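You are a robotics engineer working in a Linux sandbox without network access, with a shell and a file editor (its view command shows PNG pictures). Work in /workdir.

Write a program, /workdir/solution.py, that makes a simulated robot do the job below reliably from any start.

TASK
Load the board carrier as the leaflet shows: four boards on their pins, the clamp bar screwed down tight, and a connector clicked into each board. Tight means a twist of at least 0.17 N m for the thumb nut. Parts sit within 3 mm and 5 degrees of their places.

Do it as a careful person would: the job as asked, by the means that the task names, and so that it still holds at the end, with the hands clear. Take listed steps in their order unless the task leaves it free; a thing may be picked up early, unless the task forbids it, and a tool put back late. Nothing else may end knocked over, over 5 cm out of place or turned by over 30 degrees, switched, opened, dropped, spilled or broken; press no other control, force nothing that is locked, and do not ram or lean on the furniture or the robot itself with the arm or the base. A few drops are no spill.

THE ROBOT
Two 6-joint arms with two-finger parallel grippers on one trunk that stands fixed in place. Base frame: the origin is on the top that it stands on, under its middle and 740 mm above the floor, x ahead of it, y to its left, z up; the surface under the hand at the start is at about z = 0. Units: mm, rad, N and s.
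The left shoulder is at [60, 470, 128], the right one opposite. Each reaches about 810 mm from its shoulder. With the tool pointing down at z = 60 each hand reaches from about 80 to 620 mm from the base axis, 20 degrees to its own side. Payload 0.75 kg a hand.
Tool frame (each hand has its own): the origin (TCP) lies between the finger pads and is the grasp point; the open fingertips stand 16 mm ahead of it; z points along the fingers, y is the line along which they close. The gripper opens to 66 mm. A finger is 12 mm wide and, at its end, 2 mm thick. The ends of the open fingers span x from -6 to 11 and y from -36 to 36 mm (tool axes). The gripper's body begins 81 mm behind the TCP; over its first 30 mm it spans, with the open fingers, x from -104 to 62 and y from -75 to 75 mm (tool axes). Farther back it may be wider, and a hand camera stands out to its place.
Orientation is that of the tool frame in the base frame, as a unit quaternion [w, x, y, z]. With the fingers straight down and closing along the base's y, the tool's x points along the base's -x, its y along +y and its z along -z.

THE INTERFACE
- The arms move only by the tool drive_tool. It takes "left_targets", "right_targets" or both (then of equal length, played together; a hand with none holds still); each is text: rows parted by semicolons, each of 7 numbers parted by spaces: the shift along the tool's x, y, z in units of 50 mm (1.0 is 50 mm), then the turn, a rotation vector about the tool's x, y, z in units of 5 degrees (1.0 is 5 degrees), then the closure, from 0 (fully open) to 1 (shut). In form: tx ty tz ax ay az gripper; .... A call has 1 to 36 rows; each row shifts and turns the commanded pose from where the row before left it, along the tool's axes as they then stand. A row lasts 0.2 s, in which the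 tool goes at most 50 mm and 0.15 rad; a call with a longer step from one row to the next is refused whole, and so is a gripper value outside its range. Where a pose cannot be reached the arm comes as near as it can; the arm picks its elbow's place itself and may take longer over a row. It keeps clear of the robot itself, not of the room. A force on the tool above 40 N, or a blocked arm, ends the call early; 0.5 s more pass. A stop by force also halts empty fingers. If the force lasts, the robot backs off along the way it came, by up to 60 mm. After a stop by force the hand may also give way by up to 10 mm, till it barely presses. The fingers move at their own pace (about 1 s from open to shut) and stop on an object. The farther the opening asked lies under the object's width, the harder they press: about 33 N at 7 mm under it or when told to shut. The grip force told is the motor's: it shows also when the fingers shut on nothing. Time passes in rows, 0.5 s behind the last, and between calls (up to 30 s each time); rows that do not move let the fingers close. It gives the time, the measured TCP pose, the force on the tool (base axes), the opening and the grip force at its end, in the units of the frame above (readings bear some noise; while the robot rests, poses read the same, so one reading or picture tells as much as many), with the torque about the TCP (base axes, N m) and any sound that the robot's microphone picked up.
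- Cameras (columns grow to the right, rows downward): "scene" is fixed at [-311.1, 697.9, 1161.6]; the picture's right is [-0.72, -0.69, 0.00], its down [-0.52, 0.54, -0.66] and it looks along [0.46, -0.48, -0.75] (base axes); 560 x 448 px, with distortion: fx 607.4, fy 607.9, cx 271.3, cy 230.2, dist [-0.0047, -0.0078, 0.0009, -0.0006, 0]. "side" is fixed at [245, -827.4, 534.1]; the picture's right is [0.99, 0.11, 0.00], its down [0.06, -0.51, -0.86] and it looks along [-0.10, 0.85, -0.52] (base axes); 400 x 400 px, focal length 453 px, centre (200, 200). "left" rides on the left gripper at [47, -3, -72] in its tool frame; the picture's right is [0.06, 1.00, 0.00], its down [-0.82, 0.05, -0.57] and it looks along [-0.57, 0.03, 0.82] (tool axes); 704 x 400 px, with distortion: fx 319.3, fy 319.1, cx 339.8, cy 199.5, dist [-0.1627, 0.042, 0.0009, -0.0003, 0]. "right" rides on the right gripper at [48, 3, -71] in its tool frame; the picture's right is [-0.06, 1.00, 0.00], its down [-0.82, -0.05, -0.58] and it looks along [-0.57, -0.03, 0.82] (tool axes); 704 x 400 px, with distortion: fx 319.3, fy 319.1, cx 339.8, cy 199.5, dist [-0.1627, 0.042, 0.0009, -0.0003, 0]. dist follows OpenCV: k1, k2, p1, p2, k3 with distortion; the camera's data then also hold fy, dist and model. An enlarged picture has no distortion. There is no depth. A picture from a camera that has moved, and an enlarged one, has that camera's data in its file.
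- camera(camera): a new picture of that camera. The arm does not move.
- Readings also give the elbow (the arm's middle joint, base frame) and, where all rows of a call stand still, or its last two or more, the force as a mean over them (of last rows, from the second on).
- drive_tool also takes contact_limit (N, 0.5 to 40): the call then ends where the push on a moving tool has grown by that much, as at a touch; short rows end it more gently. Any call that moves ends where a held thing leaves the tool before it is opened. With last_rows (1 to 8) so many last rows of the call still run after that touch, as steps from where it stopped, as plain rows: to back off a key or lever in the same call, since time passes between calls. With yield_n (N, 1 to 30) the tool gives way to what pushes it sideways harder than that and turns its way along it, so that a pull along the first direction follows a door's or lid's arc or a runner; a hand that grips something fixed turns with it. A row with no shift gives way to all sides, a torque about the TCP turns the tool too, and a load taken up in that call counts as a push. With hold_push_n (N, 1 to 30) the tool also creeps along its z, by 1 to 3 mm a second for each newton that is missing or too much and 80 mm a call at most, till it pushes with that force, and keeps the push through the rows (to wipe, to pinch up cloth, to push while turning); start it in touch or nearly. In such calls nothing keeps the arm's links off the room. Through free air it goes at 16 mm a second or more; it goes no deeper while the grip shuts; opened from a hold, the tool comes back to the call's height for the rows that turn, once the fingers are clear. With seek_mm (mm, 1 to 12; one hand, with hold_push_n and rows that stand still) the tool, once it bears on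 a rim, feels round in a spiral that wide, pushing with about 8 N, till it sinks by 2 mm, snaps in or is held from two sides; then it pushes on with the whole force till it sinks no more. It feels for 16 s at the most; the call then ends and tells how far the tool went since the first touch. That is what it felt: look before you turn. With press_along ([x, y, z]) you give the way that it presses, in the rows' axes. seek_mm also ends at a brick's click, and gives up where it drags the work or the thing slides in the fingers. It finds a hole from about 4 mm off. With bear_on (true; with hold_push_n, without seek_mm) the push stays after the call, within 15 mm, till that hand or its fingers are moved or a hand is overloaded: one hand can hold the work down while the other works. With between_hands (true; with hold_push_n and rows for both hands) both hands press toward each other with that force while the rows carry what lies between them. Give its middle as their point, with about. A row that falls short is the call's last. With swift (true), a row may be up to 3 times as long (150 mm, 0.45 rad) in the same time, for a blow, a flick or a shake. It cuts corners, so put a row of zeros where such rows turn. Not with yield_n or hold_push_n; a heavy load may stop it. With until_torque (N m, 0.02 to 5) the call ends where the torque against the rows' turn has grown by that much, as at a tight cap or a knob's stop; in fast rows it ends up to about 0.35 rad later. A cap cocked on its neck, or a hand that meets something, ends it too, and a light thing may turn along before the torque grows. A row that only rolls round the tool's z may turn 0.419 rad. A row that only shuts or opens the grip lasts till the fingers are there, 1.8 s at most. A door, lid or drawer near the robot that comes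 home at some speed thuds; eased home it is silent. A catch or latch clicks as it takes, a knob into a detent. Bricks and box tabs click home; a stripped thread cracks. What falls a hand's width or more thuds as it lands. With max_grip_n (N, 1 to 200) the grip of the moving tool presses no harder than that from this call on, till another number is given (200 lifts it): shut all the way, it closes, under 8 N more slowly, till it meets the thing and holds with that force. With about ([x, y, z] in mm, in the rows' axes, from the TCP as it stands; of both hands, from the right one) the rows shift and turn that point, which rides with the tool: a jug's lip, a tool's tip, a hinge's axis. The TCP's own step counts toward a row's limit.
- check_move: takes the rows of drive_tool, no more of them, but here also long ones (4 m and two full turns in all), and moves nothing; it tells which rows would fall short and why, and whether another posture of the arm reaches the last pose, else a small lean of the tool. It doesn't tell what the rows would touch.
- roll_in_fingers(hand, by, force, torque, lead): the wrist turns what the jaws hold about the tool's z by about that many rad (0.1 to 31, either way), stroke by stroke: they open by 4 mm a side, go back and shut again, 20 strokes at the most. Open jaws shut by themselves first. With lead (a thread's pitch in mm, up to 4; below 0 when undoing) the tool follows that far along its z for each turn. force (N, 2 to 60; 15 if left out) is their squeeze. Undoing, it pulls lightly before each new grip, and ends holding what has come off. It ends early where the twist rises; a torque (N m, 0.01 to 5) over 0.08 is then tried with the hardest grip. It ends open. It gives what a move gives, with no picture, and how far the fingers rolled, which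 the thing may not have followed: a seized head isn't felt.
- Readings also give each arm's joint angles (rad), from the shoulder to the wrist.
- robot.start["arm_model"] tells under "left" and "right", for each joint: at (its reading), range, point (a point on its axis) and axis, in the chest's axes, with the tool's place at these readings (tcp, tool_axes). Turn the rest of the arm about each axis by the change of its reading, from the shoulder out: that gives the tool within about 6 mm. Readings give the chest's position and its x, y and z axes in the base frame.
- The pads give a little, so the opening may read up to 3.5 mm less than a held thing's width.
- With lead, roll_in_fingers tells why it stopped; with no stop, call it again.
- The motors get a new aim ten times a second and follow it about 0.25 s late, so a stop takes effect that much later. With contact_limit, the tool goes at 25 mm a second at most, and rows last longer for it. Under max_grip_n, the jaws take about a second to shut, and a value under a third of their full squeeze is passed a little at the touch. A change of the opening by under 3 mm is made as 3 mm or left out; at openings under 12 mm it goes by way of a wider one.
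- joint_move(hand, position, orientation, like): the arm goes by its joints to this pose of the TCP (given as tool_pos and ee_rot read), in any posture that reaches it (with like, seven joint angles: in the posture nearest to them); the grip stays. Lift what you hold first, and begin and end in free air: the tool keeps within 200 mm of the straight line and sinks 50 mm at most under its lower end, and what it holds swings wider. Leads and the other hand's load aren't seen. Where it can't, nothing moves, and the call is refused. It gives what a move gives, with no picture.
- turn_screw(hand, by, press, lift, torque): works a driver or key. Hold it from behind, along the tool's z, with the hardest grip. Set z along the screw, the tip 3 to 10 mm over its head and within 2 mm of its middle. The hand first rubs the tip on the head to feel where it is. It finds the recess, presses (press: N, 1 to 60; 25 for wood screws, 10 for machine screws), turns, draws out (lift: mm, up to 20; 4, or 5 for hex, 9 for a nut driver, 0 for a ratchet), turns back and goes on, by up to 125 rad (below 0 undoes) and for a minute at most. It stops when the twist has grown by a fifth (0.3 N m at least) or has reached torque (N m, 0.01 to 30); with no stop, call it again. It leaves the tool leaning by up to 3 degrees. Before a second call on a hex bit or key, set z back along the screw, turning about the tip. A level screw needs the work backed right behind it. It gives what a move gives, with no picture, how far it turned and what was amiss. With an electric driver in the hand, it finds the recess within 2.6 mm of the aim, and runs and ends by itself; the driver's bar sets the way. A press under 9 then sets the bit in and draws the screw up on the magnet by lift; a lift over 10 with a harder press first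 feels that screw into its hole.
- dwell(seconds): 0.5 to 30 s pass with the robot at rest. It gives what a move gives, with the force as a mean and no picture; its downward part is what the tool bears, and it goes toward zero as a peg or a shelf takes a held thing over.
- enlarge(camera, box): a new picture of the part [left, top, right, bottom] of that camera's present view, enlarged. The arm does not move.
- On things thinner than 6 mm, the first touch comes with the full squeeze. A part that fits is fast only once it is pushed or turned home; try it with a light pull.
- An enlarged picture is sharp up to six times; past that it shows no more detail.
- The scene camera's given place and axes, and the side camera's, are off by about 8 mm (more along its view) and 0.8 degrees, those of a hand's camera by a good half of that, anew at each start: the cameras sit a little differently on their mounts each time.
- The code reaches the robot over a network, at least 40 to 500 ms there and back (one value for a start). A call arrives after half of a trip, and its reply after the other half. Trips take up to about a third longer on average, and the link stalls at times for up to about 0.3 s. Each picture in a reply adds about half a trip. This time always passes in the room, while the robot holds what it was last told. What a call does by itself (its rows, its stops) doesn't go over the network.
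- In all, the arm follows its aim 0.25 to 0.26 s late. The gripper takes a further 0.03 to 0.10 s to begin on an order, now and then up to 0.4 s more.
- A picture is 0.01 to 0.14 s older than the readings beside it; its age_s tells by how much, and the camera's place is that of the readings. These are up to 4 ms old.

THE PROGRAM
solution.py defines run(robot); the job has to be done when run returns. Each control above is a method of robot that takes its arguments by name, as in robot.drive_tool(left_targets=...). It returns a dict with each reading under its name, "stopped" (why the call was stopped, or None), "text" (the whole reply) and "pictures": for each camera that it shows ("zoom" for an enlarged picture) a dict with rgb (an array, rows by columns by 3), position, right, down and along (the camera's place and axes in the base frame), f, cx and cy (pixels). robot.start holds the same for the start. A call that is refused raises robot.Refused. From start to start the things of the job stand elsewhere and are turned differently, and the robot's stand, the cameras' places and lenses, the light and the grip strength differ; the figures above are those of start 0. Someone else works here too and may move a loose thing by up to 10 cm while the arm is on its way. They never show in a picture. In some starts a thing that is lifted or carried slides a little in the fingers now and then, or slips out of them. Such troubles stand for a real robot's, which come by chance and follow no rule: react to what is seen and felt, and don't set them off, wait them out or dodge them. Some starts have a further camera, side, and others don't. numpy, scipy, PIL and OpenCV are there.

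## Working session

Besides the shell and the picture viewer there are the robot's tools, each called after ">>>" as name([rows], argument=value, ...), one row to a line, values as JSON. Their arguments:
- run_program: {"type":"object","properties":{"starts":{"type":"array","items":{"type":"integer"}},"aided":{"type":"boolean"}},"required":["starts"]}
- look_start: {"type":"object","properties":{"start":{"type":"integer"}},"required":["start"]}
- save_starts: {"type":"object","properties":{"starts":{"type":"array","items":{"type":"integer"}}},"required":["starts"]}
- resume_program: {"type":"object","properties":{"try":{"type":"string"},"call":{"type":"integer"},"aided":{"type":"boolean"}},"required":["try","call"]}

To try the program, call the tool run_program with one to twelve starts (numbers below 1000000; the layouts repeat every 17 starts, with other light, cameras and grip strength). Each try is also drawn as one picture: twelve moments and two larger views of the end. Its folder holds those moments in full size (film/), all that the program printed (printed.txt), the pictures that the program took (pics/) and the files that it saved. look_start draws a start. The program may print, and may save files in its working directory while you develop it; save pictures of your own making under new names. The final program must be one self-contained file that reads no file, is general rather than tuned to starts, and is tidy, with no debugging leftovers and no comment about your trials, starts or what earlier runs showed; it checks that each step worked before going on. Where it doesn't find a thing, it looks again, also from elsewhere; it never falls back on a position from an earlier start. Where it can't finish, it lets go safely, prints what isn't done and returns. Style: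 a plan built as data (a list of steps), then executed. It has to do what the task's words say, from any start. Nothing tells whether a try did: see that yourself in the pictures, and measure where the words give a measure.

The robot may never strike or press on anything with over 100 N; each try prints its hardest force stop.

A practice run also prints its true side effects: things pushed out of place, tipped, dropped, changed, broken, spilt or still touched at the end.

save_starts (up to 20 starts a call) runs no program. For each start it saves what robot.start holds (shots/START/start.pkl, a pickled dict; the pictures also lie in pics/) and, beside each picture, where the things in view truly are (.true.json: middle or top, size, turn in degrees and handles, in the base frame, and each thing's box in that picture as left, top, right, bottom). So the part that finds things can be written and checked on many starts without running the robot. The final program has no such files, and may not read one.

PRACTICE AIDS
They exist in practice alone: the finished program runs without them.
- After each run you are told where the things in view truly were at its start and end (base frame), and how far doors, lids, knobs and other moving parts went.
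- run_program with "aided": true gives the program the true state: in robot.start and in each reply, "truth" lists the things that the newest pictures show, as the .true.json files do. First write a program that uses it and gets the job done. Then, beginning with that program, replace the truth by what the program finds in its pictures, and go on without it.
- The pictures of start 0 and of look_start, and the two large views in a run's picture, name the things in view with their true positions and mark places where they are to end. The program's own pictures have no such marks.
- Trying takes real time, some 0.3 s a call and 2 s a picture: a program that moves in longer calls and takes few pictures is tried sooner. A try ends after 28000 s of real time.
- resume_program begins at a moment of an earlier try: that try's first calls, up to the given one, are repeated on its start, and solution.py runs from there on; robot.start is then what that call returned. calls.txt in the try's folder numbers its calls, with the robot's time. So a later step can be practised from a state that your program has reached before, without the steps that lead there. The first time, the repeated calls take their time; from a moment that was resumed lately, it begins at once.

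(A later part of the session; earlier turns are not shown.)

```bash
cd /workdir && cat src/i_find.py src/j_plan.py
```

```text
# ---------------------------------------------------------------- finding the parts, and the arms' own errors

SURVEYS = (((170, 200, 0, 20), (215, 260, 0, 3), (265, 200, 0, -10), (310, 260, 0, -24), (230, 400, -90, 0)),
           ((240, 130, 60, 0), (300, 330, -150, 10), (300, 420, -30, -15), (190, 100, -50, -5)))


def survey(bench, round_number):
    """Pictures of the whole bench from high up, taken with shut fingers."""
    views = []
    for hand in bench.hands:
        side = np.sign(hand.linkage.base[1])
        hand.open_to(0)
        for x, y, yaw, pitch in SURVEYS[round_number % len(SURVEYS)]:
            try:
                bench.travel(hand, pointing((x, side * y, 320), side * yaw, pitch))
                views.append(hand.snap())
            except NoWay:
                continue
        hand.open_to(FULL_OPENING)
        bench.travel(hand, bench.rest(hand))
    return views


def level_pose(T, level=0.0):
    return pose((T[0, 3], T[1, 3], level), yaw_of(T))


def calibrate(bench, sightings):
    """Choose the joints' offsets so that all pictures show the carrier in one place, flat on the bench.

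    Gives how far each sighting then disagrees, in standard deviations.
    """
    def swing(point, mm, degrees):
        lever = np.block([[np.eye(3), np.cross(np.eye(3), point)], [np.zeros((3, 3)), np.eye(3)]])
        return lever @ np.diag(spread(mm, degrees) ** 2) @ lever.T

    measured = []
    for view, camera, (fit, _) in sightings:
        local = inverse(camera) @ fit.T
        noise = (np.linalg.inv(fit.information + np.eye(6) * 1e-3) + swing(inverse(local)[:3, 3], 0.7, 0.1)
                 + swing(25 * UP, 0.3, (0.6, 0.2, 0.1)))
        measured.append((view, local, np.linalg.inv(np.linalg.cholesky(noise))))

    def adopt(values):
        for hand, angles in zip(bench.hands, np.radians(values[:16]).reshape(2, 8)):
            hand.offsets, hand.skew = angles[:6], np.r_[angles[6:], 0]
        bench.carrier.put(pose((*values[16:18], 0), values[18]))

    def misfit(values):
        adopt(values)
        return np.concatenate([weight @ untwist(inverse(bench.carrier.T) @ view.hand.forward(view.angles)
                                                @ view.hand.mount @ local) for view, local, weight in measured]
                              + [values[:16] / np.tile([0.8, 0.8, 0.8, 3, 3, 3, 0.5, 0.5], 2)])

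    start = np.degrees([np.r_[hand.offsets, hand.skew[:2]] for hand in bench.hands]).ravel()
    best = least_squares(misfit, np.r_[start, bench.carrier.T[:2, 3], yaw_of(bench.carrier.T)], loss="soft_l1", f_scale=2)
    adopt(best.x)
    return np.abs(best.fun[:-16]).reshape(-1, 6).max(1)


def sight_carrier(bench, hand, swing, rough):
    """Look across the whole carrier and fit it both ways round; rough means that the hand's error is not known."""
    T = bench.carrier.T
    middle = apply(T, 25 * UP)
    slants = (32, 42, 22, 52) if swing else (22, 32, 42, 52)
    bench.visit(hand, bench.viewpoints(hand, middle, 360, hand.across(T) + swing, slants))
    view = hand.snap(bench.carrier.corners, 55 if rough else 20)
    yaws, heights = (range(-8, 9, 2), (0, -14, 14, -28, 28)) if rough else ((0, -2, 2, -4, 4), (0, -8, 8))
    fits = []
    for flip in (0, 180):
        guesses = [pose((view.eye - middle) * mm / 360) @ turned(T, flip + yaw) for yaw in yaws for mm in heights]
        fits.append(bench.sight(view, bench.carrier, guesses, spread(30, 4), 60 if rough else 25, 1.8, None))
    return view, view.camera, fits


def calibrate_hand(bench, hand, sightings):
    """Add sightings of the carrier until four by this hand agree; says whether enough of them did."""
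    def own():
        return sum(view.hand is hand for view, *_ in sightings)

    for attempt, swing in enumerate((0, 45, -45, 20, -20, 65, -65)):
        if own() == 4 or (attempt == 2 and not sightings):
            break
        try:
            view, camera, fits = sight_carrier(bench, hand, swing, own() == 0)
        except NoWay:
            continue
        if max(fit.found for fit in fits) > 0.5:
            sightings.append((view, camera, fits))
            if sum(fits[1].found - fits[0].found for *_, fits in sightings) > 0:
                bench.carrier.put(turned(bench.carrier.T, 180))
                for *_, fits in sightings:
                    fits.reverse()
            misfits = calibrate(bench, sightings)
            if misfits.max() > 4 and own() > 2:
                sightings.pop(misfits.argmax())
                calibrate(bench, sightings)
    return own() >= 3


def find_carrier(bench, views):
    """Find the carrier, and from it the error of both arms."""
    leads = [(score, T, hand) for hand in bench.hands
             for score, T in Map([view for view in views if view.hand is hand], 20).carriers()]
    for _, T, first in sorted(leads, key=lambda lead: -lead[0])[:3]:
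        bench.carrier.put(T)
        bench.things, sightings = [bench.carrier], []
        if all(calibrate_hand(bench, hand, sightings) for hand in (first, bench.other(first))):
            for view in views:
                view.hand.locate(view)
            return True
    bench.things = []
    return False


def follow_carrier(bench, views):
    """Find the carrier again, where it was or else where the pictures hint at it."""
    known = bench.carrier.T
    for T in [known] + [T for _, T in Map(views, 20).carriers()]:
        for hand in sorted(bench.hands, key=lambda hand: norm(T[:3, 3] - hand.linkage.base)):
            bench.carrier.put(level_pose(T))
            try:
                fit = max(sight_carrier(bench, hand, 0, True)[2], key=lambda fit: fit.found)
            except NoWay:
                continue
            if fit.found > 0.5:
                bench.carrier.put(level_pose(fit.T))
                return True
    bench.carrier.put(known)
    return False


def find_leaflets(bench, views):
    feet = [T for score, T in Map(views, 0).leaflets() if score > 0.68]
    if feet:
        bench.leaflets = sum((leaflet_bulk(222).moved(T) for T in feet), Shape())


def is_white(view, T):
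    """Whether a connector's top is white where its lead neither hides nor shades it; other plugs have the same shape."""
    pixels = view.project(apply(T, [[[x, y, 14] for x in range(-9, 10, 2) for y in (-4, -2, 2, 4)]]))
    colour = np.median(sorted(view.sample(view.rgb, pixels)[0], key=sum)[-12:], 0) + 5
    red, green, blue = np.log(colour / (np.median(view.rgb.reshape(-1, 3), 0) + 5))
    return 0.03 < red - blue < 0.65 and green > -0.15


def is_alike(view, kind, fit):
    """Whether a fit shows a part of that kind."""
    plug = kind is CONNECTOR and tilt_of(fit.T) < TIPPED
    return fit.found > kind.likeness and fit.length > kind.outline and (not plug or is_white(view, fit.T))


def confirm(bench, hand, thing, fit):
    """Check a likely fit in an enlarged picture; gives the finer fit, or None if the part is not what lies there."""
    if fit.found < 0.65 * thing.kind.likeness:
        return None
    view = hand.snap(apply(fit.T, thing.kind.bulk.corners), 10)
    fit = bench.sight(view, thing, [fit.T], spread(1.5, (0.7, 0.7, 2)), 2, 0.5, keep=2)
    return fit if is_alike(view, thing.kind, fit) else None


def inspect(bench, lead, kinds):
    """Take a close look at a place; gives the part of one of the kinds that lies there, or None."""
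    try:
        hand = bench.look_at(level_pose(lead), BAR in kinds)
    except NoWay:
        return None
    things, reach = [Thing(kind, level_pose(lead, kind.level)) for kind in kinds], 35 if BOARD in kinds else 20
    view, rated = hand.snap(np.vstack([thing.corners for thing in things]), reach + 4), [(0, None)]
    for thing in things:
        yaws = {BAR: range(-4, 5), NUT: (0,)}.get(thing.kind, range(0, 360, 10))
        fit = bench.sight(view, thing, [turned(thing.T, yaw) for yaw in yaws], spread((reach, reach, 2), (0.7, 0.7, 8)),
                          reach, 0.8 if NUT in kinds else 1.2, keep=6)
        fit = confirm(bench, hand, thing, fit)
        if fit:
            thing.put(level_pose(fit.T, thing.kind.level))
            rated.append((fit.found, thing))
    return max(rated, key=lambda item: item[0])[1]


def is_over_carrier(bench, place, margin):
    return np.all(np.abs(apply(inverse(bench.carrier.T), place)[:2]) < np.add((150, 55), margin))


def fit_fallen(bench, view, thing, place, reach):
    """The best fit of a part that lies near a place on any of its sides, at any height, yaw and lean."""
    kind, fits = thing.kind, []

    def merit(fit):
        taken = any(norm(apart(other.T, fit.T)[:2]) < 12 for other in bench.things if other.kind is kind and other is not thing)
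        return 0 if taken or apply(fit.T, kind.bulk.corners)[:, 2].min() < -9 else fit.found ** 2 * fit.length

    levels = range(2, 55 if is_over_carrier(bench, place, 30) else 20, 12)
    for lie in kind.lies:
        on_axis = kind is NUT and abs(lie[2, 2]) > 0.99
        yaws = yaw_of(thing.T) + np.arange(-24, 25, 2) if kind is BAR else range(0, 360, 360 if on_axis else 10)
        guesses = [pose((*place[:2], level), yaw) @ lie for yaw in yaws for level in levels]
        fits.append(bench.sight(view, thing, guesses, spread(reach, 2), reach, 1.0, keep=5))
    level = max(fits, key=merit)
    away, step = (level.T[:3, 3] - view.eye) / view.depth(level.T[:3, 3]), 4 if kind is BAR else 12
    leans = np.radians(step) * np.vstack([np.zeros(3), ring(0, 0, 0, 1, 6), ring(0, 0, 0, 2, 10)])
    guesses = [nudged(turned(level.T, yaw * step / 2), np.r_[mm * away, lean])
               for lean in leans for yaw in (0, -1, 1) for mm in (0, -10, 10)]
    leaning = bench.sight(view, thing, guesses, spread(8, 8), 6, 0.7, None, 8)
    best = leaning if merit(leaning) > 1.15 * merit(level) else level
    return best if merit(best) else Fit(best.T)


def find_fallen(bench, hand, thing, place):
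    """Search a picture round a place for a fallen part, then a closer one round the best fit; says whether it is there."""
    kind = thing.kind
    fit = Fit(pose((*place[:2], 12), yaw_of(thing.T)) @ kind.lies[0])
    for reach in (28, 14):
        corners = apply(fit.T, kind.bulk.corners)
        view = hand.snap(corners, reach + 10)
        fit = fit_fallen(bench, view, thing, (corners.min(0) + corners.max(0)) / 2, reach)
        if fit.found < 0.6 * kind.likeness:
            return False
    if not is_alike(view, kind, fit):
        return False
    T = raised(fit.T, max(0.0, -apply(fit.T, kind.bulk.corners)[:, 2].min()))
    thing.put(T, bench.carrier if is_over_carrier(bench, T[:3, 3], 5) else None)
    thing.askew = True
    return True


def find_again(bench, thing):
    """Look for a part round where it was left askew, from several sides; if it is not there, it is struck off."""
    last = level_pose(thing.T, 12)
    places = [last[:3, 3]] + list(ring(*last[:3, 3], 48, 7))
    for swing in (0, 60, -60):
        with contextlib.suppress(NoWay):
            hand = bench.look_at(last, thing.kind is BAR, swing)
            if is_over_carrier(bench, last[:3, 3], 30):
                with contextlib.suppress(Setback):
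                    see_resting(bench, hand.snap(bench.carrier.corners), bench.carrier, 12)
            if any(find_fallen(bench, hand, thing, place) for place in places):
                return True
    bench.things.remove(thing)
    return False


NEEDED = {BOARD: 4, BAR: 1, NUT: 2, CONNECTOR: 4}


def missing(bench):
    return [kind for kind, count in NEEDED.items() if sum(thing.kind is kind for thing in bench.things) < count]


def inspect_fallen(bench, lead, kinds):
    """Take a close look at a place; gives the missing part of one of the kinds that has fallen there, or None."""
    things = [Thing(kind, lead) for kind in kinds if kind in missing(bench)]
    with contextlib.suppress(NoWay):
        hand = bench.look_at(level_pose(lead), BAR in kinds)
        return next((thing for thing in things if find_fallen(bench, hand, thing, lead[:3, 3])), None)


def leads(views):
    """Places where the pictures hint at parts, each with the kinds that it may hold."""
    low, high = Map(views, 12), Map(views, 22)
    return [(T, kinds) for kinds, rated, least in (((BOARD,), low.boards(), 0.08), ((BAR,), high.bars(), 0.6),
                                                   ((NUT, CONNECTOR), low.small_parts(), 0.5))
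            for score, T in rated if score > least]


def follow_up(bench, places, look):
    """Look at one place after another until no part is missing."""
    for lead, kinds in places:
        if set(kinds) & set(missing(bench)) and bench.is_free(lead[:3, 3], 10):
            thing = look(bench, lead, kinds)
            if thing and thing.kind in missing(bench) and bench.is_free(thing.T[:3, 3], 4):
                bench.things.append(thing)


def take_stock(bench):
    """Find the carrier and, afresh, all parts that are not on it; what one round of pictures misses, the next may show."""
    loose = [thing for thing in bench.things if not (thing is bench.carrier or thing.parent or thing.askew)]
    bench.things, bench.map, views = [thing for thing in bench.things if thing not in loose], None, []
    for round_number in range(len(SURVEYS)):
        views += survey(bench, round_number)
        if bench.map is None:
            if not (follow_carrier if bench.things else find_carrier)(bench, views):
                continue
            bench.map = Map(views, 12)
            find_leaflets(bench, views)
        places = [(thing.T, (thing.kind,)) for thing in loose] + leads(views)
        follow_up(bench, places, inspect)
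        if not missing(bench):
            return
    if bench.map is None:
        raise Setback("the carrier was not found")
    follow_up(bench, places, inspect_fallen)
    print('missing', [kind.name for kind in missing(bench)])  # DEV


# ---------------------------------------------------------------- choosing a hand and a hold

RIGHTING_PITCH = 42


class Seat:
    """Where a part is to go: a pose on another part, or on the bench."""

    def __init__(self, parent, local, upright=False):
        self.parent, self.local, self.upright = parent, local, upright

    @property
    def T(self):
        return self.local if self.parent is None else self.parent.T @ self.local


class Hold:
    """The tool's pose in a part's frame, the width between the pads, and a key that tells it from other holds."""

    def __init__(self, local, width, key):
        self.local, self.width, self.key = local, width, key


class Move:
    """One way to carry a part to a seat: which hand, how it holds, and how the part is turned at either end."""

    def __init__(self, price, hand, hold, pick_turn, seat_turn):
        self.price, self.hand, self.hold, self.pick_turn, self.seat_turn = price, hand, hold, pick_turn, seat_turn


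def widest_opening(bench, room, T, width):
    """The opening round a part that leaves the most to spare on both sides of the fingers, and that margin."""
    options = []
    for spare in (8, 5, 3):
        opening = min(width + 2 * spare, FULL_OPENING)
        options.append((min((opening - width) / 2, room.gap(bench.gripper(opening)[1], T, spare)), opening))
        if options[-1][0] >= spare:
            break
    return max(options)[::-1]


def strain(bench, hand, room, T, width):
    """How awkward it is for a hand to hold a part at this tool pose; infinite where it cannot."""
    angles = hand.solve(T, 0.4)
    lowest = apply(T, bench.gripper(width)[0].corners)[:, 2].min()
    if angles is None or hand.solve(raised(T, 45), 0.25) is None or lowest < 1:
        return np.inf
    margin = widest_opening(bench, room, T, width)[1]
    if margin < 1.2 or room.gap(bench.gripper(width)[1], raised(T, 35), 3) < 3:
        return np.inf
    stretch = max(0.0, 0.95 - (angles[2] - hand.linkage.crook))
    return 6 * stretch ** 2 + 2 * max(0.0, 1 - margin / 4) + 3 * max(0.0, abs(angles[5]) - 2.5) + max(0.0, 0.7 - angles[4])


def moves(bench, thing, start, seat):
    """The ways to carry a part from a pose to a seat, the best first.

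    A hold that has failed counts as worse, and so does reaching under a fallen part, which may lie on anything.
    """
    kind, room, found = thing.kind, bench.room([thing]), []
    fallen = thing.askew and thing.parent is None and np.allclose(start, thing.T)
    for hand, (index, grip), flip in itertools.product(bench.hands, enumerate(kind.grips), (0, 180)):
        for lean in (0,) if seat.upright else (0, 12, -12, 24, -24) + (36, -36) * (kind.level == 0):
            point, axis, width, depth = grip
            hold = Hold(pointing(point, flip + 90 * (axis == 0), lean) @ pose(-depth * UP), width, (grip, flip, lean))
            price = 0.05 * abs(lean) + 0.3 * index + 0.2 * (flip > 0) + 0.25 * bench.mishaps[hand, hold.key] ** 2
            price += 3 * (fallen and apply(hold.local, FINGERTIP * UP)[2] < 0)
            if (found and price > min(move.price for move in found) + 1) or (flip and 180 in kind.turns):
                continue
            ends = []
            for T in (seat.T, start):
                ends.append(min((strain(bench, hand, room, T @ pose(yaw=turn) @ hold.local, hold.width), turn)
                                for turn in kind.turns))
                if ends[-1][0] == np.inf:
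                    break
            else:
                found.append(Move(price + ends[0][0] + ends[1][0], hand, hold, ends[1][1], ends[0][1]))
    return sorted(found, key=lambda move: move.price)


def occupant(bench, kind, seat):
    """The part of that kind that sits in a seat, or None."""
    return next((thing for thing in bench.things if thing.kind is kind and thing.parent is seat.parent
                 and not thing.askew and norm(apart(thing.T, seat.T)[:2]) < 15), None)


def bare_places(bench, handiness):
    """A few places apart on the bare bench, the handiest first."""
    found = []
    for place in sorted((np.array([x, y, 0.0]) for x in range(110, 400, 20) for y in range(-380, 381, 20)), key=handiness):
        if (len(found) < 5 and all(norm(place - other) > 50 for other in found)
                and bench.map.is_bare(place, 28) and bench.is_free(place, 45)):
            found.append(place)
    return found


def stopovers(bench, thing, seat):
    """Sets of places to leave a part for another hold, the handiest first: free pads for a board, else bare bench."""
    if thing.kind is BOARD:
        pads = [Seat(bench.carrier, pose((x, 0, PAD_TOP))) for x in PADS]
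        taken = [seat] + [other for other in bench.things if other.kind is BOARD and (other is not thing or not thing.askew)]
        return [[pad for pad in pads if all(norm(apart(pad.T, other.T)[:2]) > 45 for other in taken)]]
    places = bare_places(bench, lambda place: max(norm(place - hand.linkage.base) for hand in bench.hands))
    yaws = [yaw_of(seat.T)] + [yaw_of(thing.T) + turn for turn in (0, 60, -60, 120, -120)]
    return [[Seat(None, pose(place, yaw)) for place in places] for yaw in yaws]


def detours(bench, thing, seat):
    """The ways to a seat by a stopover, each as its price, the part, the stopover and the move that leads there."""
    for stops in stopovers(bench, thing, seat):
        found = []
        for stop in stops:
            first = moves(bench, thing, thing.T, stop)
            second = first and moves(bench, thing, stop.T, seat)
            if second:
                found.append((3 + first[0].price + second[0].price, thing, stop, first[0]))
        if found:
            return found
    return []


def side_moves(bench, thing, T, pitch):
    """The ways to take a part that lies tipped over at a pose, with the hand pitched toward its top; the best first."""
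    point, _, width, _ = min(thing.kind.grips, key=lambda grip: abs(T[2, grip[1]]))
    place, top = apply(T, point), np.degrees(np.arctan2(T[1, 2], T[0, 2]))
    spare = place[2] - apply(T, thing.kind.bulk.corners)[:, 2].min() - 2 - 6 * np.sin(np.radians(pitch))
    room, depth, found = bench.room([thing]), FINGERTIP - np.clip(spare, 0, 4.5), []
    for hand, yaw in itertools.product(bench.hands, range(0, 360, 30 if tilt_of(T) > 150 else 360 if pitch else 180)):
        tool, key = pointing(place, top + yaw, pitch) @ pose(-depth * UP), (yaw, pitch)
        price = strain(bench, hand, room, tool, width) + 0.25 * bench.mishaps[hand, key] ** 2
        found.append(Move(price, hand, Hold(inverse(T) @ tool, width, key), 0, 0))
    return sorted((move for move in found if move.price < np.inf), key=lambda move: move.price)


def righting_leg(bench, thing):
    """Where to lay a part that has tipped over, and by which move.

    The hand takes it pitched one way and lays it down pitched the other way, up to a quarter turn nearer to upright.
    Where it has no room for that, it first takes the part as it lies to a place where it has.
    """
    room, tilt = bench.room([thing]), tilt_of(thing.T)
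    places = bare_places(bench, lambda place: norm(place - thing.T[:3, 3]))
    steep = min(RIGHTING_PITCH, tilt / 2)
    for pitch, turn in ((steep, min(tilt, 90)), (0, 0)):
        options = []
        for move, (rank, place), yaw in itertools.product(side_moves(bench, thing, thing.T, pitch)[:2], enumerate(places),
                                                          range(0, 360, 30)):
            T = thing.kind.laid((pointing(place, yaw, pitch - turn) @ inverse(move.hold.local))[:3, :3], place)
            price = move.price + 0.1 * rank + strain(bench, move.hand, room, T @ move.hold.local, move.hold.width)
            if price < np.inf and tilt_of(T) > TIPPED:
                price += min((after.price for after in side_moves(bench, thing, T, steep)), default=np.inf)
            options.append((price, Seat(None, T), move))
        if any(option[0] < 6 for option in options):
            return min(options, key=lambda option: option[0])[1:]
    raise NoWay(f"neither hand can set the {thing.kind.name} upright")


def next_leg(bench, kind, seat):
    """The part to take for a seat, the seat that it goes to next, and the move that takes it there."""
    spares = sorted((thing for thing in bench.things if thing.kind is kind and not thing.fitted),
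                    key=lambda thing: norm(apart(thing.T, seat.T)[:2]))
    spares = [thing for thing in spares if thing.askew] or spares
    if not spares:
        raise Setback(f"no {kind.name} was found")
    options = [(move.price + 0.4 * rank, thing, seat, move) for rank, thing in enumerate(spares)
               for move in moves(bench, thing, thing.T, seat)[:1]]
    for thing in spares:
        if all(option[0] > 4.5 for option in options):
            options += detours(bench, thing, seat)
    if not options:
        raise NoWay(f"neither hand can take a {kind.name} to its place")
    return min(options, key=lambda option: option[0])[1:]
```

```bash
cd /workdir && cat src/k_skills.py src/l_nuts.py
```

```text
# ---------------------------------------------------------------- looking at parts

def seen(fit, thing, least=0.35):
    if fit.found < least or fit.length < 0.3 * min(thing.kind.outline, 500):
        raise Setback(f"the {thing.kind.name} is not seen where it should be")
    return fit.T


def see_resting(bench, view, thing, reach, least=0.35):
    """Bring the pose of a part that is not in a hand up to date from a picture."""
    yaws = (0,) if reach < 4 or thing.kind in (NUT, BAR, CARRIER) else (0, -4, 4)
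    T = thing.T if thing.askew else level_pose(thing.T, 0 if thing.kind is CARRIER else thing.T[2, 3])
    guesses = [raised(turned(T, yaw), mm) for yaw in yaws for mm in (0, -2, 2)]
    lean = 4 if thing.askew else 0.4
    fit = bench.sight(view, thing, guesses, spread((reach, reach, 2.5), (lean, lean, 3)), reach, 0.6 if reach >= 4 else 0.3)
    if abs(apart(T, fit.T)[2]) > 8:
        raise Setback(f"the {thing.kind.name} is not seen at the height where it should be")
    thing.put(seen(fit, thing, least), thing.parent)


def see_held(bench, view, thing, loosely):
    """Find how a part sits in the fingers; it may have slid, or swung about the line between the pads."""
    T = view.tool @ thing.local
    swings = ((0, -2, 2, -4, 4) if thing.kind is BAR else (0, -5, 5, -10, 10)) if loosely else (0,)
    pivot = view.tool @ pose((0, 0, 10))
    guesses = [pivot @ pose(turn=spin([0, np.radians(swing), 0])) @ inverse(pivot) @ T for swing in swings]
    doubt = spread((2, 0.7, 2), (1.5, 4, 2)) * (1 if loosely else 0.5)
    across = thing.local[:3, :3].T ** 2
    doubt = np.sqrt(np.r_[across @ doubt[:3] ** 2, across @ doubt[3:] ** 2])
    fit = bench.sight(view, thing, guesses, doubt, 5 if loosely else 2, 0.4 if loosely else 0.3, None)
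    thing.local = inverse(view.tool) @ seen(fit, thing)


def see_seat(bench, view, seat, reach):
    """Measure the carrier and then, for a socket, its board within the play of the pins."""
    if seat.parent:
        see_resting(bench, view, bench.carrier, reach)
        if seat.parent.kind is BOARD:
            board = seat.parent
            fit = bench.sight(view, board, [board.T], spread((0.3, 0.3, 0.1), (0.1, 0.1, 0.5)), 0.5, 0.3, keep=1)
            if fit.found > 0.5 and norm(apart(board.T, fit.T)[:3]) < 0.8:
                board.put(fit.T, bench.carrier)


def seat_surroundings(thing, seat):
    if thing.kind is BAR and seat.parent:
        return np.vstack([thing.corners, seat.parent.corners])
    wide = {BOARD: 50, CONNECTOR: 36}.get(thing.kind, 40)
    return np.vstack([thing.corners, apply(seat.T, block((-wide, wide), (-wide, wide), (-3, 0)))])


def is_holding(hand, width):
    return hand.closure == 1 and width - 4.5 < hand.opening < width + 2


def check_grip(hand, thing, width):
    if not is_holding(hand, width):
        raise Setback(f"the {thing.kind.name} is not in the {hand.name} hand")


def look_at_seat(bench, thing, seat, move, loosely, reach=3):
    """Measure a held part and its seat in one picture."""
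    check_grip(move.hand, thing, move.hold.width)
    view = move.hand.snap(seat_surroundings(thing, seat), 4)
    see_held(bench, view, thing, loosely)
    see_seat(bench, view, seat, reach)


def lengthwise(T, eye, point):
    """What share of a line of sight runs along a pose's x."""
    return abs((point - eye) @ T[:3, 0]) / norm(point - eye)


def post_lookout(bench, hand):
    """Bring the free hand to where its camera looks across an end of the carrier; gives that end, or None."""
    T = bench.carrier.T
    end = min((apply(T, (x, y, STUD_TOP)) for x, y in STUDS), key=lambda end: norm(end - hand.linkage.base))
    goals = [goal for distance in (230, 300)
             for goal in bench.viewpoints(hand, end, distance, hand.across(pose(end, yaw_of(T))), (42, 30, 52, 18), True)]
    goals.sort(key=lambda goal: round(lengthwise(T, (goal @ hand.mount)[:3, 3], end) / 0.15))
    with contextlib.suppress(NoWay):
        bench.visit(hand, goals, True)
        return end
    return None


def look_across_bar(bench, bar, lookout, end):
    """The hand's own camera looks along the bar and judges that way badly; the other one counts as far as it looks across."""
    carrier = bench.carrier
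    view = lookout.snap(end + block((-70, 70), (-70, 70), (-60, 10)))
    own, holder, shift = carrier.T, bar.parent, 0.0
    bar.put(bar.T, carrier)
    with contextlib.suppress(Setback):
        see_resting(bench, view, carrier, 9)
        fit = bench.sight(view, bar, [bar.T], spread((5, 0.4, 1.5), (1, 0.7, 0.2)), 7, 0.4)
        shift = apply(inverse(bar.T), seen(fit, bar)[:3, 3])[0]
    print('      lookout shift', round(shift, 2), round(lengthwise(own, view.eye, end), 2))  # DEV
    shift /= 1.15 + 12 * lengthwise(own, view.eye, end) ** 2
    carrier.put(own)
    bar.put(bar.T @ pose((shift, 0, 0)), holder)


# ---------------------------------------------------------------- picking up and putting down

def pick(bench, thing, move):
    hand, hold = move.hand, move.hold

    def goal():
        return thing.T @ pose(yaw=move.pick_turn) @ hold.local

    opening, margin = widest_opening(bench, bench.room([thing]), goal(), hold.width)
    hand.open_to(max(opening, 40))
    bench.travel(hand, raised(goal(), 45))
    view = hand.snap(thing.corners, 14)
    if thing.parent:
        see_resting(bench, view, bench.carrier, 12)
    see_resting(bench, view, thing, 3 if thing.parent and not thing.askew else 12, 0.42)
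    hand.open_to(opening)
    hand.glide(raised(goal(), 20), 2, 3)
    see_resting(bench, hand.snap(thing.corners, 4), thing, 3)
    if not hand.glide(goal(), np.clip(0.4 * margin, 0.8, 1.2), 1.2):
        raise Setback(f"the {hand.name} hand did not get round the {thing.kind.name}")
    hand.open_to(0)
    check_grip(hand, thing, hold.width)
    origin, caught = thing.T @ pose(yaw=move.pick_turn), thing.kind.entry if thing.parent else 0
    move.origin, thing.move, thing.askew = Seat(None, origin), move, False
    thing.put(origin, hand)
    hand.draw_up(caught)
    hand.rise(35)
    check_grip(hand, thing, hold.width)


def height_over(thing, seat):
    return thing.T[2, 3] - seat.T[2, 3]


def hover(thing, seat, height):
    """The tool pose that holds a part so far above where it meets its seat."""
    return raised(seat.T, thing.kind.entry * bool(seat.parent) + height) @ inverse(thing.local)


def lower(hand, thing, seat):
    """Let a part down in short steps, keeping it over its seat, till it bears on something."""
    hand.step_to(raised(seat.T, height_over(thing, seat) - 2) @ inverse(thing.local), 0)
    pushed, longest = 0.0, np.clip(10 * hand.softness, 2, 7)
    while pushed < 16 and hand.push < (14 if pushed < 2 else 6.5) and height_over(thing, seat) > -4:
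        height = height_over(thing, seat)
        step = 2.5 if height > thing.kind.entry - 2 or thing.kind is NUT else np.clip(0.7 * height + 1, 2, longest)
        hand.shift(np.r_[apart(thing.T, seat.T)[:2] * (0.4 if pushed < 1 else 0), -step], 1.3)
        sunk = height - height_over(thing, seat)
        pushed = pushed + step - sunk if sunk < 0.4 * step else 0.0
        tell(hand, f'lower {step:.1f}', thing, seat)  # DEV


def feel_in(hand, thing, seat):
    """Let a part down and, where it stands on a rim, feel for the way in; the bar may have to find each stud."""
    lower(hand, thing, seat)
    for attempt in range(0 if seat.parent is None else 5 if thing.kind is BAR else 1):
        height = height_over(thing, seat)
        tell(hand, 'stands', thing, seat)  # DEV
        if height < thing.kind.lodged or (attempt > 1 and height > thing.kind.entry - 3):
            return
        hand.seek()
        tell(hand, 'sought', thing, seat)  # DEV


def lodge(bench, thing, seat, move):
    """Carry a held part to its seat and let it down; after a miss, lift it, look again and try afresh."""
    hand, kind, lookout = move.hand, thing.kind, bench.other(move.hand)
    bench.travel(hand, hover(thing, seat, 21 + kind.sag))
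    look_at_seat(bench, thing, seat, move, True, 12)
    end = post_lookout(bench, lookout) if kind is BAR and seat.parent else None
    for _ in range(5):
        hand.glide(hover(thing, seat, 10), 1.5, 3)
        look_at_seat(bench, thing, seat, move, False)
        if end is not None:
            look_across_bar(bench, thing, lookout, end)
        if kind is BAR and ERR: thing.local = thing.local @ ERR.pop(0)  # DEV
        hand.glide(hover(thing, seat, 4 if kind is BAR else 2.5), 0.9 if seat.parent else 3, 1.5,
                   apply(thing.local, kind.bulk.corners), 7)
        tell(hand, 'lined', thing, seat)  # DEV
        feel_in(hand, thing, seat)
        if seat.parent and kind is not BAR:
            look_at_seat(bench, thing, seat, move, True)
            tell(hand, 'looked', thing, seat)  # DEV
        if seat.parent is None or height_over(thing, seat) < kind.lodged:
            return
        hand.draw_up(kind.entry + 2 - height_over(thing, seat))
        hand.rise(10 + kind.sag / 2)
        look_at_seat(bench, thing, seat, move, True)
    raise Setback(f"the {kind.name} does not go into its place")


def click_in(hand):
    """Push a connector on till it is heard to go home."""
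    for newtons in (20, 25, 30):
        if not hand.clicks:
            hand.press(newtons)
            tell(hand, f'press {newtons}')  # DEV
    if not hand.clicks:
        raise Setback("the connector did not click")


def start_thread(hand):
    """Give a nut a first turn on its stud, as far as the wrist has room."""
    hand.ease()
    hand.roll(np.clip(WRIST_RANGE - hand.wound, 0, 1.6), until_torque=0.15)


def let_go(bench, thing, seat, move):
    hand = move.hand
    hand.release(widest_opening(bench, bench.room([thing]), hand.T, move.hold.width)[0])
    thing.put(raised(seat.T, height_over(thing, seat)) if thing.kind is NUT and seat.parent else seat.T, seat.parent)
    hand.rise(38)


def lay_down(bench, thing, stop, move):
    """Lay a held part down by feel; that also levels one which has swung in the fingers."""
    hand, kind = move.hand, thing.kind
    bench.travel(hand, hover(thing, stop, 21 + kind.sag))
    hand.glide(hover(thing, stop, kind.sag + 3), 1.5, 3)
    lower(hand, thing, stop)
    let_go(bench, thing, stop, move)
    thing.askew = True


def set_upright(bench, thing, stop, move):
    pick(bench, thing, move)
    lay_down(bench, thing, stop, move)
    if not find_again(bench, thing):
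        raise Setback(f"the {thing.kind.name} is not where it was laid down")


def sits_in(bench, view, thing, seat, reach):
    """Whether a picture shows a part in its seat; along the bar it cannot judge finely, nor does it need to."""
    try:
        see_seat(bench, view, seat, reach)
        see_resting(bench, view, thing, 4 if seat.parent else 8)
    except Setback:
        return False
    along, across, height = apply(inverse(seat.T), thing.T[:3, 3])
    tell(view.hand, 'seated', thing, seat)  # DEV
    return not seat.parent or (abs(along) < (8 if thing.kind is BAR else 1.5) and abs(across) < 1.5
                               and height < thing.kind.lodged)


def check_seated(bench, thing, seat, hand):
    """Look at a part that was let go, in doubt also from elsewhere; if it is not in its seat it counts as askew."""
    left = thing.local
    for swing in (None, 0, 50):
        hand = hand if swing is None else bench.look_at(seat.T, thing.kind is BAR, swing)
        if sits_in(bench, hand.snap(seat_surroundings(thing, seat), 4), thing, seat, 4 if swing is None else 12):
            if seat.parent:
                thing.put(raised(seat.T, height_over(thing, seat) * (thing.kind is NUT)), seat.parent)
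            return
        thing.local = left
    thing.askew = True
    raise Setback(f"the {thing.kind.name} does not sit in its place")


def carry(bench, thing, stop, move, final):
    """Take a part to a seat, see it in and let it go."""
    hand, target = move.hand, Seat(stop.parent, stop.local @ pose(yaw=move.seat_turn))
    pick(bench, thing, move)
    hand.clicks = 0
    lodge(bench, thing, target, move)
    if final and thing.kind is CONNECTOR:
        click_in(hand)
    if final and thing.kind is NUT:
        start_thread(hand)
    let_go(bench, thing, target, move)
    check_seated(bench, thing, target, hand)


def install(bench, kind, seat):
    """Bring a part of that kind into its seat, by way of the other hand if need be."""
    for _ in range(8):
        if occupant(bench, kind, seat):
            occupant(bench, kind, seat).fitted = True
            return
        tipped = next((thing for thing in bench.things if thing.kind is kind and thing.tipped), None)
        thing, stop, move = (tipped, *righting_leg(bench, tipped)) if tipped else next_leg(bench, kind, seat)
        print('==', kind.name, move.hand.name, move.hold.width, move.hold.key[-2:], round(move.price, 1), stop is seat, round(tilt_of(thing.T)), bench.robot.n)  # DEV
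        try:
            if tipped:
                set_upright(bench, thing, stop, move)
            else:
                carry(bench, thing, stop, move, stop is seat)
        except Setback:
            bench.mishaps[move.hand, move.hold.key] += 1
            thing.askew |= kind is BOARD and thing.parent is bench.carrier
            raise
    raise Setback(f"the {kind.name} did not get to its place")


# ---------------------------------------------------------------- screwing a nut down

TIGHT, WELL_TIGHT, WRIST_FRICTION = 0.17, 0.25, 0.03
PITCH, NUT_HOME, NUT_WIDTH, NUT_GRIP_HEIGHT = 1.0, SPACER_TOP + 8, 24, 20.5


def stroke_room(bench, hand, place):
    """The widest sweep of an upright tool over a place: the yaw at which it starts, and its length in rad."""
    angles = hand.solve(pointing(place, hand.bearing(place)), 0.4)
    if angles is None:
        return 0.0, 0.0
    margins = (Bulk(bench.robot_bulk), 3), (Bulk(bench.leaflets), 12)
    yaws = hand.bearing(place) + np.degrees(hand.linkage.sense * angles[5] - WRIST_RANGE * np.linspace(-1, 1, 27))
    free = [all(room.gap(bench.gripper(36)[1], pointing(place, yaw), mm) >= mm for room, mm in margins) for yaw in yaws]
    runs = [[yaw for yaw, _ in run] for ok, run in itertools.groupby(zip(yaws, free), lambda pair: pair[1]) if ok]
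    best = max(runs, key=len, default=[0.0])
    return best[0], np.radians(best[0] - best[-1])


def see_nut(bench, hand, nut, seat):
    """Measure the carrier and how high a nut stands on its stud."""
    view = hand.snap(seat_surroundings(nut, seat), 4)
    see_resting(bench, view, bench.carrier, 12)
    guesses = [raised(seat.T, mm) for mm in (-1.5, 1, 3.5, 6)]
    fit = bench.sight(view, nut, guesses, spread((0.5, 0.5, 3), 0.5), 1.5, 0.3)
    nut.put(raised(seat.T, apart(seat.T, seen(fit, nut))[2]), bench.carrier)


def reach_nut(bench, nut, seat):
    """Put open fingers round a nut on its stud; gives the hand and the angles between which its wrist may turn."""
    place = apply(nut.T, NUT_GRIP_HEIGHT * UP)
    options = [(hand, *stroke_room(bench, hand, place)) for hand in bench.hands]
    options = [option for option in options if option[2] > 0.7]
    if not options:
        raise NoWay("neither hand has room to turn the nut")
    hand, yaw, sweep = max(options, key=lambda option: option[2] - norm(place - option[0].linkage.base) / 50)
    hand.open_to(44)
    bench.travel(hand, pointing(place + 35 * UP, yaw))
    see_nut(bench, hand, nut, seat)
    hand.open_to(36)
    hand.glide(pointing(apply(nut.T, NUT_GRIP_HEIGHT * UP), yaw), 1.2)
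    hand.step_to(hand.T, 0)
    return hand, hand.wound, hand.wound + sweep


def take_nut(hand, nut, start, off_centre):
    """Roll the open fingers back, centre them and shut them; the pads' middle lies a little along the tool's x."""
    if hand.closure == 1:
        hand.ease()
        hand.open_to(36)
        hand.roll(start - hand.wound)
        hand.renew_aim()
    upright = pointing((0, 0, 0), attitude(hand.T)[1])[:3, :3]
    for _ in range(6):
        miss = apply(nut.T, 9 * UP) - apply(hand.T, (off_centre, 0, NUT_GRIP_HEIGHT - 9))
        miss[2] *= not -3 < miss[2] < 1.5 + nut.T[2, 3] - NUT_HOME
        if norm(miss) < 1.2:
            break
        if norm(miss) > 10:
            raise Setback("the fingers are off the nut")
        hand.step_to(pose(hand.T[:3, 3] + miss, turn=upright))
    tell(hand, f'take {miss}')  # DEV
    hand.open_to(0)
    check_grip(hand, nut, NUT_WIDTH)


def leave_nut(bench, hand, nut, seat):
    hand.roll(-0.04)
    hand.ease()
    hand.open_to(40)
    hand.rise(35)
    see_nut(bench, hand, nut, seat)


def stroke(bench, hand, nut, angle, step=0.41):
    """Turn a held nut while it runs freely; says whether it met resistance."""
    sunk = hand.roll(angle, step, until_torque=0.12) / 2 / np.pi * PITCH
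    nut.put(raised(nut.T, -min(sunk, max(0.0, nut.T[2, 3] - NUT_HOME))), bench.carrier)
    tell(hand, f'stroke {sunk:.2f} {nut.T[2, 3]:.1f} {truenut(bench, nut)}')  # DEV
    return bool(hand.reply["stopped"]) or hand.torque > 0.14


def run_down(bench, seat):
    """Run a nut down till it is just over the bar; one that is tightened alone would lift the bar's other end."""
    nut = occupant(bench, NUT, seat)
    hand, start, end = reach_nut(bench, nut, seat)
    while height_over(nut, seat) > 0.6:
        take_nut(hand, nut, start, 0.5)
        if stroke(bench, hand, nut, min(end - start, (height_over(nut, seat) - 0.3) / PITCH * 2 * np.pi)):
            break
    leave_nut(bench, hand, nut, seat)
    tell(hand, f'nut at {nut.T[2, 3]:.1f}')  # DEV
    if height_over(nut, seat) > 2.5:
        raise Setback("the nut does not run down its stud")


def nip_up(hand):
    """Turn a held nut on in short rolls, unless the pads begin to slide off it; gives the highest twist that held."""
    gripped, twists = hand.T, [0.0, 0.0]
    while len(twists) < 11 and min(twists[-2:]) < WELL_TIGHT and norm(apart(gripped, hand.T)[:2]) < 2:
        hand.roll(0.15)
        twists.append(hand.torque - WRIST_FRICTION)
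        tell(hand, f'nip {twists[-1]:.2f}')  # DEV
    return max(map(min, twists, twists[1:]))


def tighten(bench, seat):
    """Turn a nut on till the twist is well over what is asked, or as high as the pads hold on several grips."""
    nut = occupant(bench, NUT, seat)
    hand, start, end = reach_nut(bench, nut, seat)
    reached, resists = [0.0], False
    for _ in range(14):
        take_nut(hand, nut, start, 2.0 if resists else 0.5)
        if resists:
            reached.append(nip_up(hand))
            resists = reached[-1] > 0.08
        else:
            resists = stroke(bench, hand, nut, end - start, 0.16)
        if max(reached) >= WELL_TIGHT or sum(twist >= TIGHT for twist in reached) == 4:
            break
    leave_nut(bench, hand, nut, seat)
    tell(hand, f'nut at {nut.T[2, 3]:.1f} twist {np.round(reached, 2)}')  # DEV
    if max(reached) < TIGHT or height_over(nut, seat) > 2:
        raise Setback("the nut is not screwed down tight")
```

```bash
cd /workdir && cat src/z_run.py; cat t5.py; cat t10.py; cat lg.sh; cat dr.py
```

```text
# ---------------------------------------------------------------- the plan

def get_ready(bench):
    park(bench)
    for hand in bench.hands:
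        hand.find_mount([hand.plain, hand.snap()])


def park(bench):
    for hand in sorted(bench.hands, key=lambda hand: abs(hand.T[1, 3])):
        bench.travel(hand, bench.rest(hand))


def plug_in(bench, pad):
    install(bench, CONNECTOR, Seat(occupant(bench, BOARD, pad), pose(SOCKET)))


def loading_plan(bench):
    """The leaflet's steps as (title, action, arguments). Near pads stay free longest, as places to hand a board over."""
    boards = [thing.T[:3, 3] for thing in bench.things if thing.kind is BOARD] or [np.zeros(3)]
    pads = sorted(((number, Seat(bench.carrier, pose((x, 0, PAD_TOP)))) for number, x in enumerate(PADS, 1)),
                  key=lambda pad: -norm(pad[1].T[:3, 3] - np.mean(boards, 0)))
    studs = [(number, Seat(bench.carrier, pose((x, y, BAR_LEVEL + 10)), True)) for number, (x, y) in enumerate(STUDS, 1)]
    plan = [(f"board {number} on its pins", install, BOARD, pad) for number, pad in pads]
    plan += [("clamp bar on the studs", install, BAR, Seat(bench.carrier, pose((0, STUDS[0][1], BAR_LEVEL))))]
    for number, stud in studs:
        plan += [(f"thumb nut {number} on its stud", install, NUT, stud), (f"thumb nut {number} run down", run_down, stud)]
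    plan += [(f"thumb nut {number} tight", tighten, stud) for number, stud in studs[::-1]]
    plan += [(f"connector clicked into board {number}", plug_in, pad) for number, pad in pads]
    return plan + [("hands clear", park)]


def free_hand(bench, hand):
    """Leave a hand empty and above the work; a part that it still holds goes back where it was taken from."""
    thing = bench.load(hand)
    hand.ease()
    if thing and is_holding(hand, thing.move.hold.width):
        if hand.T[2, 3] < 80:
            hand.draw_up(thing.kind.entry)
            hand.rise(25)
        lay_down(bench, thing, thing.move.origin, thing.move)
        return
    if thing:
        thing.put(level_pose(thing.T, min(thing.T[2, 3], STUD_TOP)))
        thing.askew = True
    if hand.T[2, 3] < 130:
        hand.open_to(min(hand.opening + 12, FULL_OPENING))
        hand.rise(40)


def recover(bench):
    """Free the hands and look for the parts that they left; unless a mishap with one is the reason, look at everything."""
    held = [thing for thing in map(bench.load, bench.hands) if thing and is_holding(thing.parent, thing.move.hold.width)]
    for hand in bench.hands:
        free_hand(bench, hand)
    found = [find_again(bench, thing) for thing in list(bench.things) if thing.askew]
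    if held or not found or missing(bench):
        take_stock(bench)


def carry_out(bench, plan, prepare_retry):
    """Work through a plan, with a few tries at each step; gives the titles of the steps that are not done."""
    for index, (title, action, *arguments) in enumerate(plan):
        for attempt in range(6):
            try:
                if attempt:
                    prepare_retry(bench)
                ck(bench.robot, title, bench, plan[index:])  # DEV
                action(bench, *arguments)
                print(f"done: {title}")
                break
            except (Setback, bench.robot.Refused) as setback:
                print(f"setback at '{title}': {setback}")
                trouble(bench)  # DEV
        else:
            return [step[0] for step in plan[index:]]
    return []


def give_up(bench):
    """Let go of everything as gently as may be, and take the hands away."""
    for hand in bench.hands:
        try:
            free_hand(bench, hand)
        except (Setback, bench.robot.Refused):
            hand.shift(-max(hand.T[2, 3] - 15, 1) * UP, contact_limit=6)
            hand.open_to(min(hand.opening + 12, FULL_OPENING))
            hand.rise(60)
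    park(bench)


def run(robot):
    bench = Bench(robot)
    undone = carry_out(bench, [("cameras checked", get_ready), ("carrier and parts found", take_stock)], park)
    plan = loading_plan(bench)
    undone = undone + [step[0] for step in plan] if undone else carry_out(bench, plan, recover)
    if undone:
        try:
            give_up(bench)
        except (Setback, robot.Refused) as setback:
            print(f"setback while letting go: {setback}")
        print("NOT DONE: " + "; ".join(undone))
from off import *
KN={'board carrier':CARRIER,'sensor board':BOARD,'clamp bar':BAR,'thumb nut':NUT,'sensor connector':CONNECTOR}
LEAF={0:(559,0,0),8:(618,-116,0)}
def mk(i):
    class R: start=pickle.load(open(f'shots/{i}/start.pkl','rb'))
    b=Bench(R); tr=truth(i); feet=[]; occ=[]
    for t in tr:
        T=pose((*t['centre'][:2],0),t['yaw'])
        if t['name'] in KN:
            k=KN[t['name']]; th=Thing(k,raised(T,k.level)); b.things.append(th)
            if k is CARRIER: b.carrier=th
        if 'leaflet' in t['name']: feet.append(turned(T,90)@pose((-96,0,0)))
        occ.append((T,np.array(t['size'][:2])/2))
    if i in LEAF: feet.append(pose(LEAF[i])@pose((-96,0,0)))
    b.leaflets=sum((leaflet_bulk(222).moved(T) for T in feet),Shape())
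    class M:
        def is_bare(s,p,mm): return all(np.any(np.abs(apply(inverse(T),p)[:2])>h+mm) for T,h in occ)
    b.map=M()
    for h in b.hands: h.angles=h.solve(b.rest(h))
    return b
def go(b,h,T):
    o=b.other(h); side=np.sign(h.linkage.base[1])
    if -side*o.T[1,3]<200+max(0,120-side*T[1,3]): o.angles=o.solve(b.rest(o))
    try: b.route(h,T); ok=''
    except NoWay: ok='!ROUTE'
    h.angles=h.angles_for(T); return ok
def sim(b,verbose=True):
    out=[]
    for title,action,*args in loading_plan(b):
        if action is plug_in:
            bd=occupant(b,BOARD,args[0])
            if not bd: out.append('nob'); continue
            action,args=install,(CONNECTOR,Seat(bd,pose(SOCKET)))
        if action is install:
            k,seat=args; s=k.name[:3]
            for _ in range(3):
                try: th,st,m=next_leg(b,k,seat)
                except NoWay: s+=':!NOWAY'; break
                except Setback: s+=':none'; break
                h=m.hand; s+=f':{h.name[0]}{m.hold.width}/{m.hold.key[-1]}/{m.price:.1f}'; h.opening=max(40,min(66,m.hold.width+16))
                g=th.T@pose(yaw=m.pick_turn)@m.hold.local; s+=go(b,h,raised(g,45)); h.angles=h.angles_for(g); th.put(th.T@pose(yaw=m.pick_turn),h); h.angles=h.angles_for(raised(g,35)); h.opening=m.hold.width
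                tg=Seat(st.parent,st.local@pose(yaw=m.seat_turn))
                try: s+=go(b,h,hover(th,tg,21+k.sag))
                except Setback: s+='!HOVER'
                g=tg.T@inverse(th.local); th.put(tg.T,st.parent); h.angles=h.angles_for(raised(g,38))
                if st is seat: th.fitted=True; break
            out.append(s)
        elif action is run_down:
            place=apply(args[0].T,20.5*UP); o=[(h,*stroke_room(b,h,place)) for h in b.hands]; o=[x for x in o if x[2]>0.7]
            if not o: out.append('!NOROOM'); continue
            h,yaw,sw=max(o,key=lambda x:x[2]-norm(place-x[0].linkage.base)/50); h.opening=44
            out.append(f'[{h.name[0]}{sw:.1f}]'+go(b,h,pointing(place+35*UP,yaw)))
    return ' '.join(out)
if __name__=='__main__':
  for i in map(int,sys.argv[1:]):
    b=mk(i); t=time.time(); print(i,sim(b),round(time.time()-t),flush=True)
import sys; from dev import *
class B:
    def __init__(s): s.things=[]; s.carrier=Thing(CARRIER,pose((290,-24,0),77))
    def sight(s,view,thing,guesses,doubt,reach,grain=0.7,normal=UP,keep=4):
        f=best_fit(view,thing.kind.shape,guesses,doubt,reach,grain,keep,normal); print(f'{f.found:.2f}/{f.length:.0f}/{tilt_of(f.T):.0f}',end=' '); return f
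L=[('040_start51',614),('040_start53',326),('040_start53',313),('040_start51',341),('040_start54',180),('039_start47',8)]
for k,(r,n) in enumerate(L):
    D=reload_sight(f'runs/{r}/o/{n:03d}.pkl'); v=D['view']; b=B(); th=Thing(D['kind'],D['T']); t=time.time()
    if k==4: b.carrier=Thing(CARRIER,pose((246,-36,0),78))
    f=fit_fallen(b,v,th,th.corners.mean(0),14 if k==2 else 28); print('->',round(f.found,2),f.T[:3,3].round(1),round(tilt_of(f.T)),round(apply(f.T,th.kind.bulk.corners)[:,2].min(),1),round(time.time()-t,1))
    cv2.imwrite(f'v/g{k}.png',draw(v,[(th.kind.shape,f.T)]))
#!/bin/bash
# short log: lg.sh RUNDIR
grep -vE "^ *[0-9]+ (see_|inspect|sight_|look_)|lower|^CK|until_torque|take \[|stroke |nip " runs/$1/log.txt | sed -E 's/ M \[[^]]*\]//; s/ +/ /g' | cut -c1-${2:-170}
import sys,re,ast
import numpy as np
for f in sys.argv[1:]:
    print('---',f); L=open(f).read().splitlines(); last=None; prev=None
    for i,l in enumerate(L):
        if l.startswith('setback'):
            s=re.sub(r"setback at |the (left|right) hand was stopped: |; the commanded.*","",l)[:120]
            tr=next((ast.literal_eval(x.split('TRUTH ')[1]) for x in L[i:i+4] if 'TRUTH' in x),[])
            m=re.search(r'DROP (\w+) row \d+ at (\[.*\])',l); near=''
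            if m:
                p=np.array(eval(m[2])); c=[t for t in tr if m[1] in t[0] and 'rest' not in t[0] and 'carrier' not in t[0]]
                if c: near=min(c,key=lambda t:np.linalg.norm(p[:2]-t[1][:2]))[1:]
            if s!=prev: print(s,near)
            prev=s
        elif l.startswith('NOT DONE'): print(l)
        elif l.startswith('==') and prev: print('     ',l); prev=None
```

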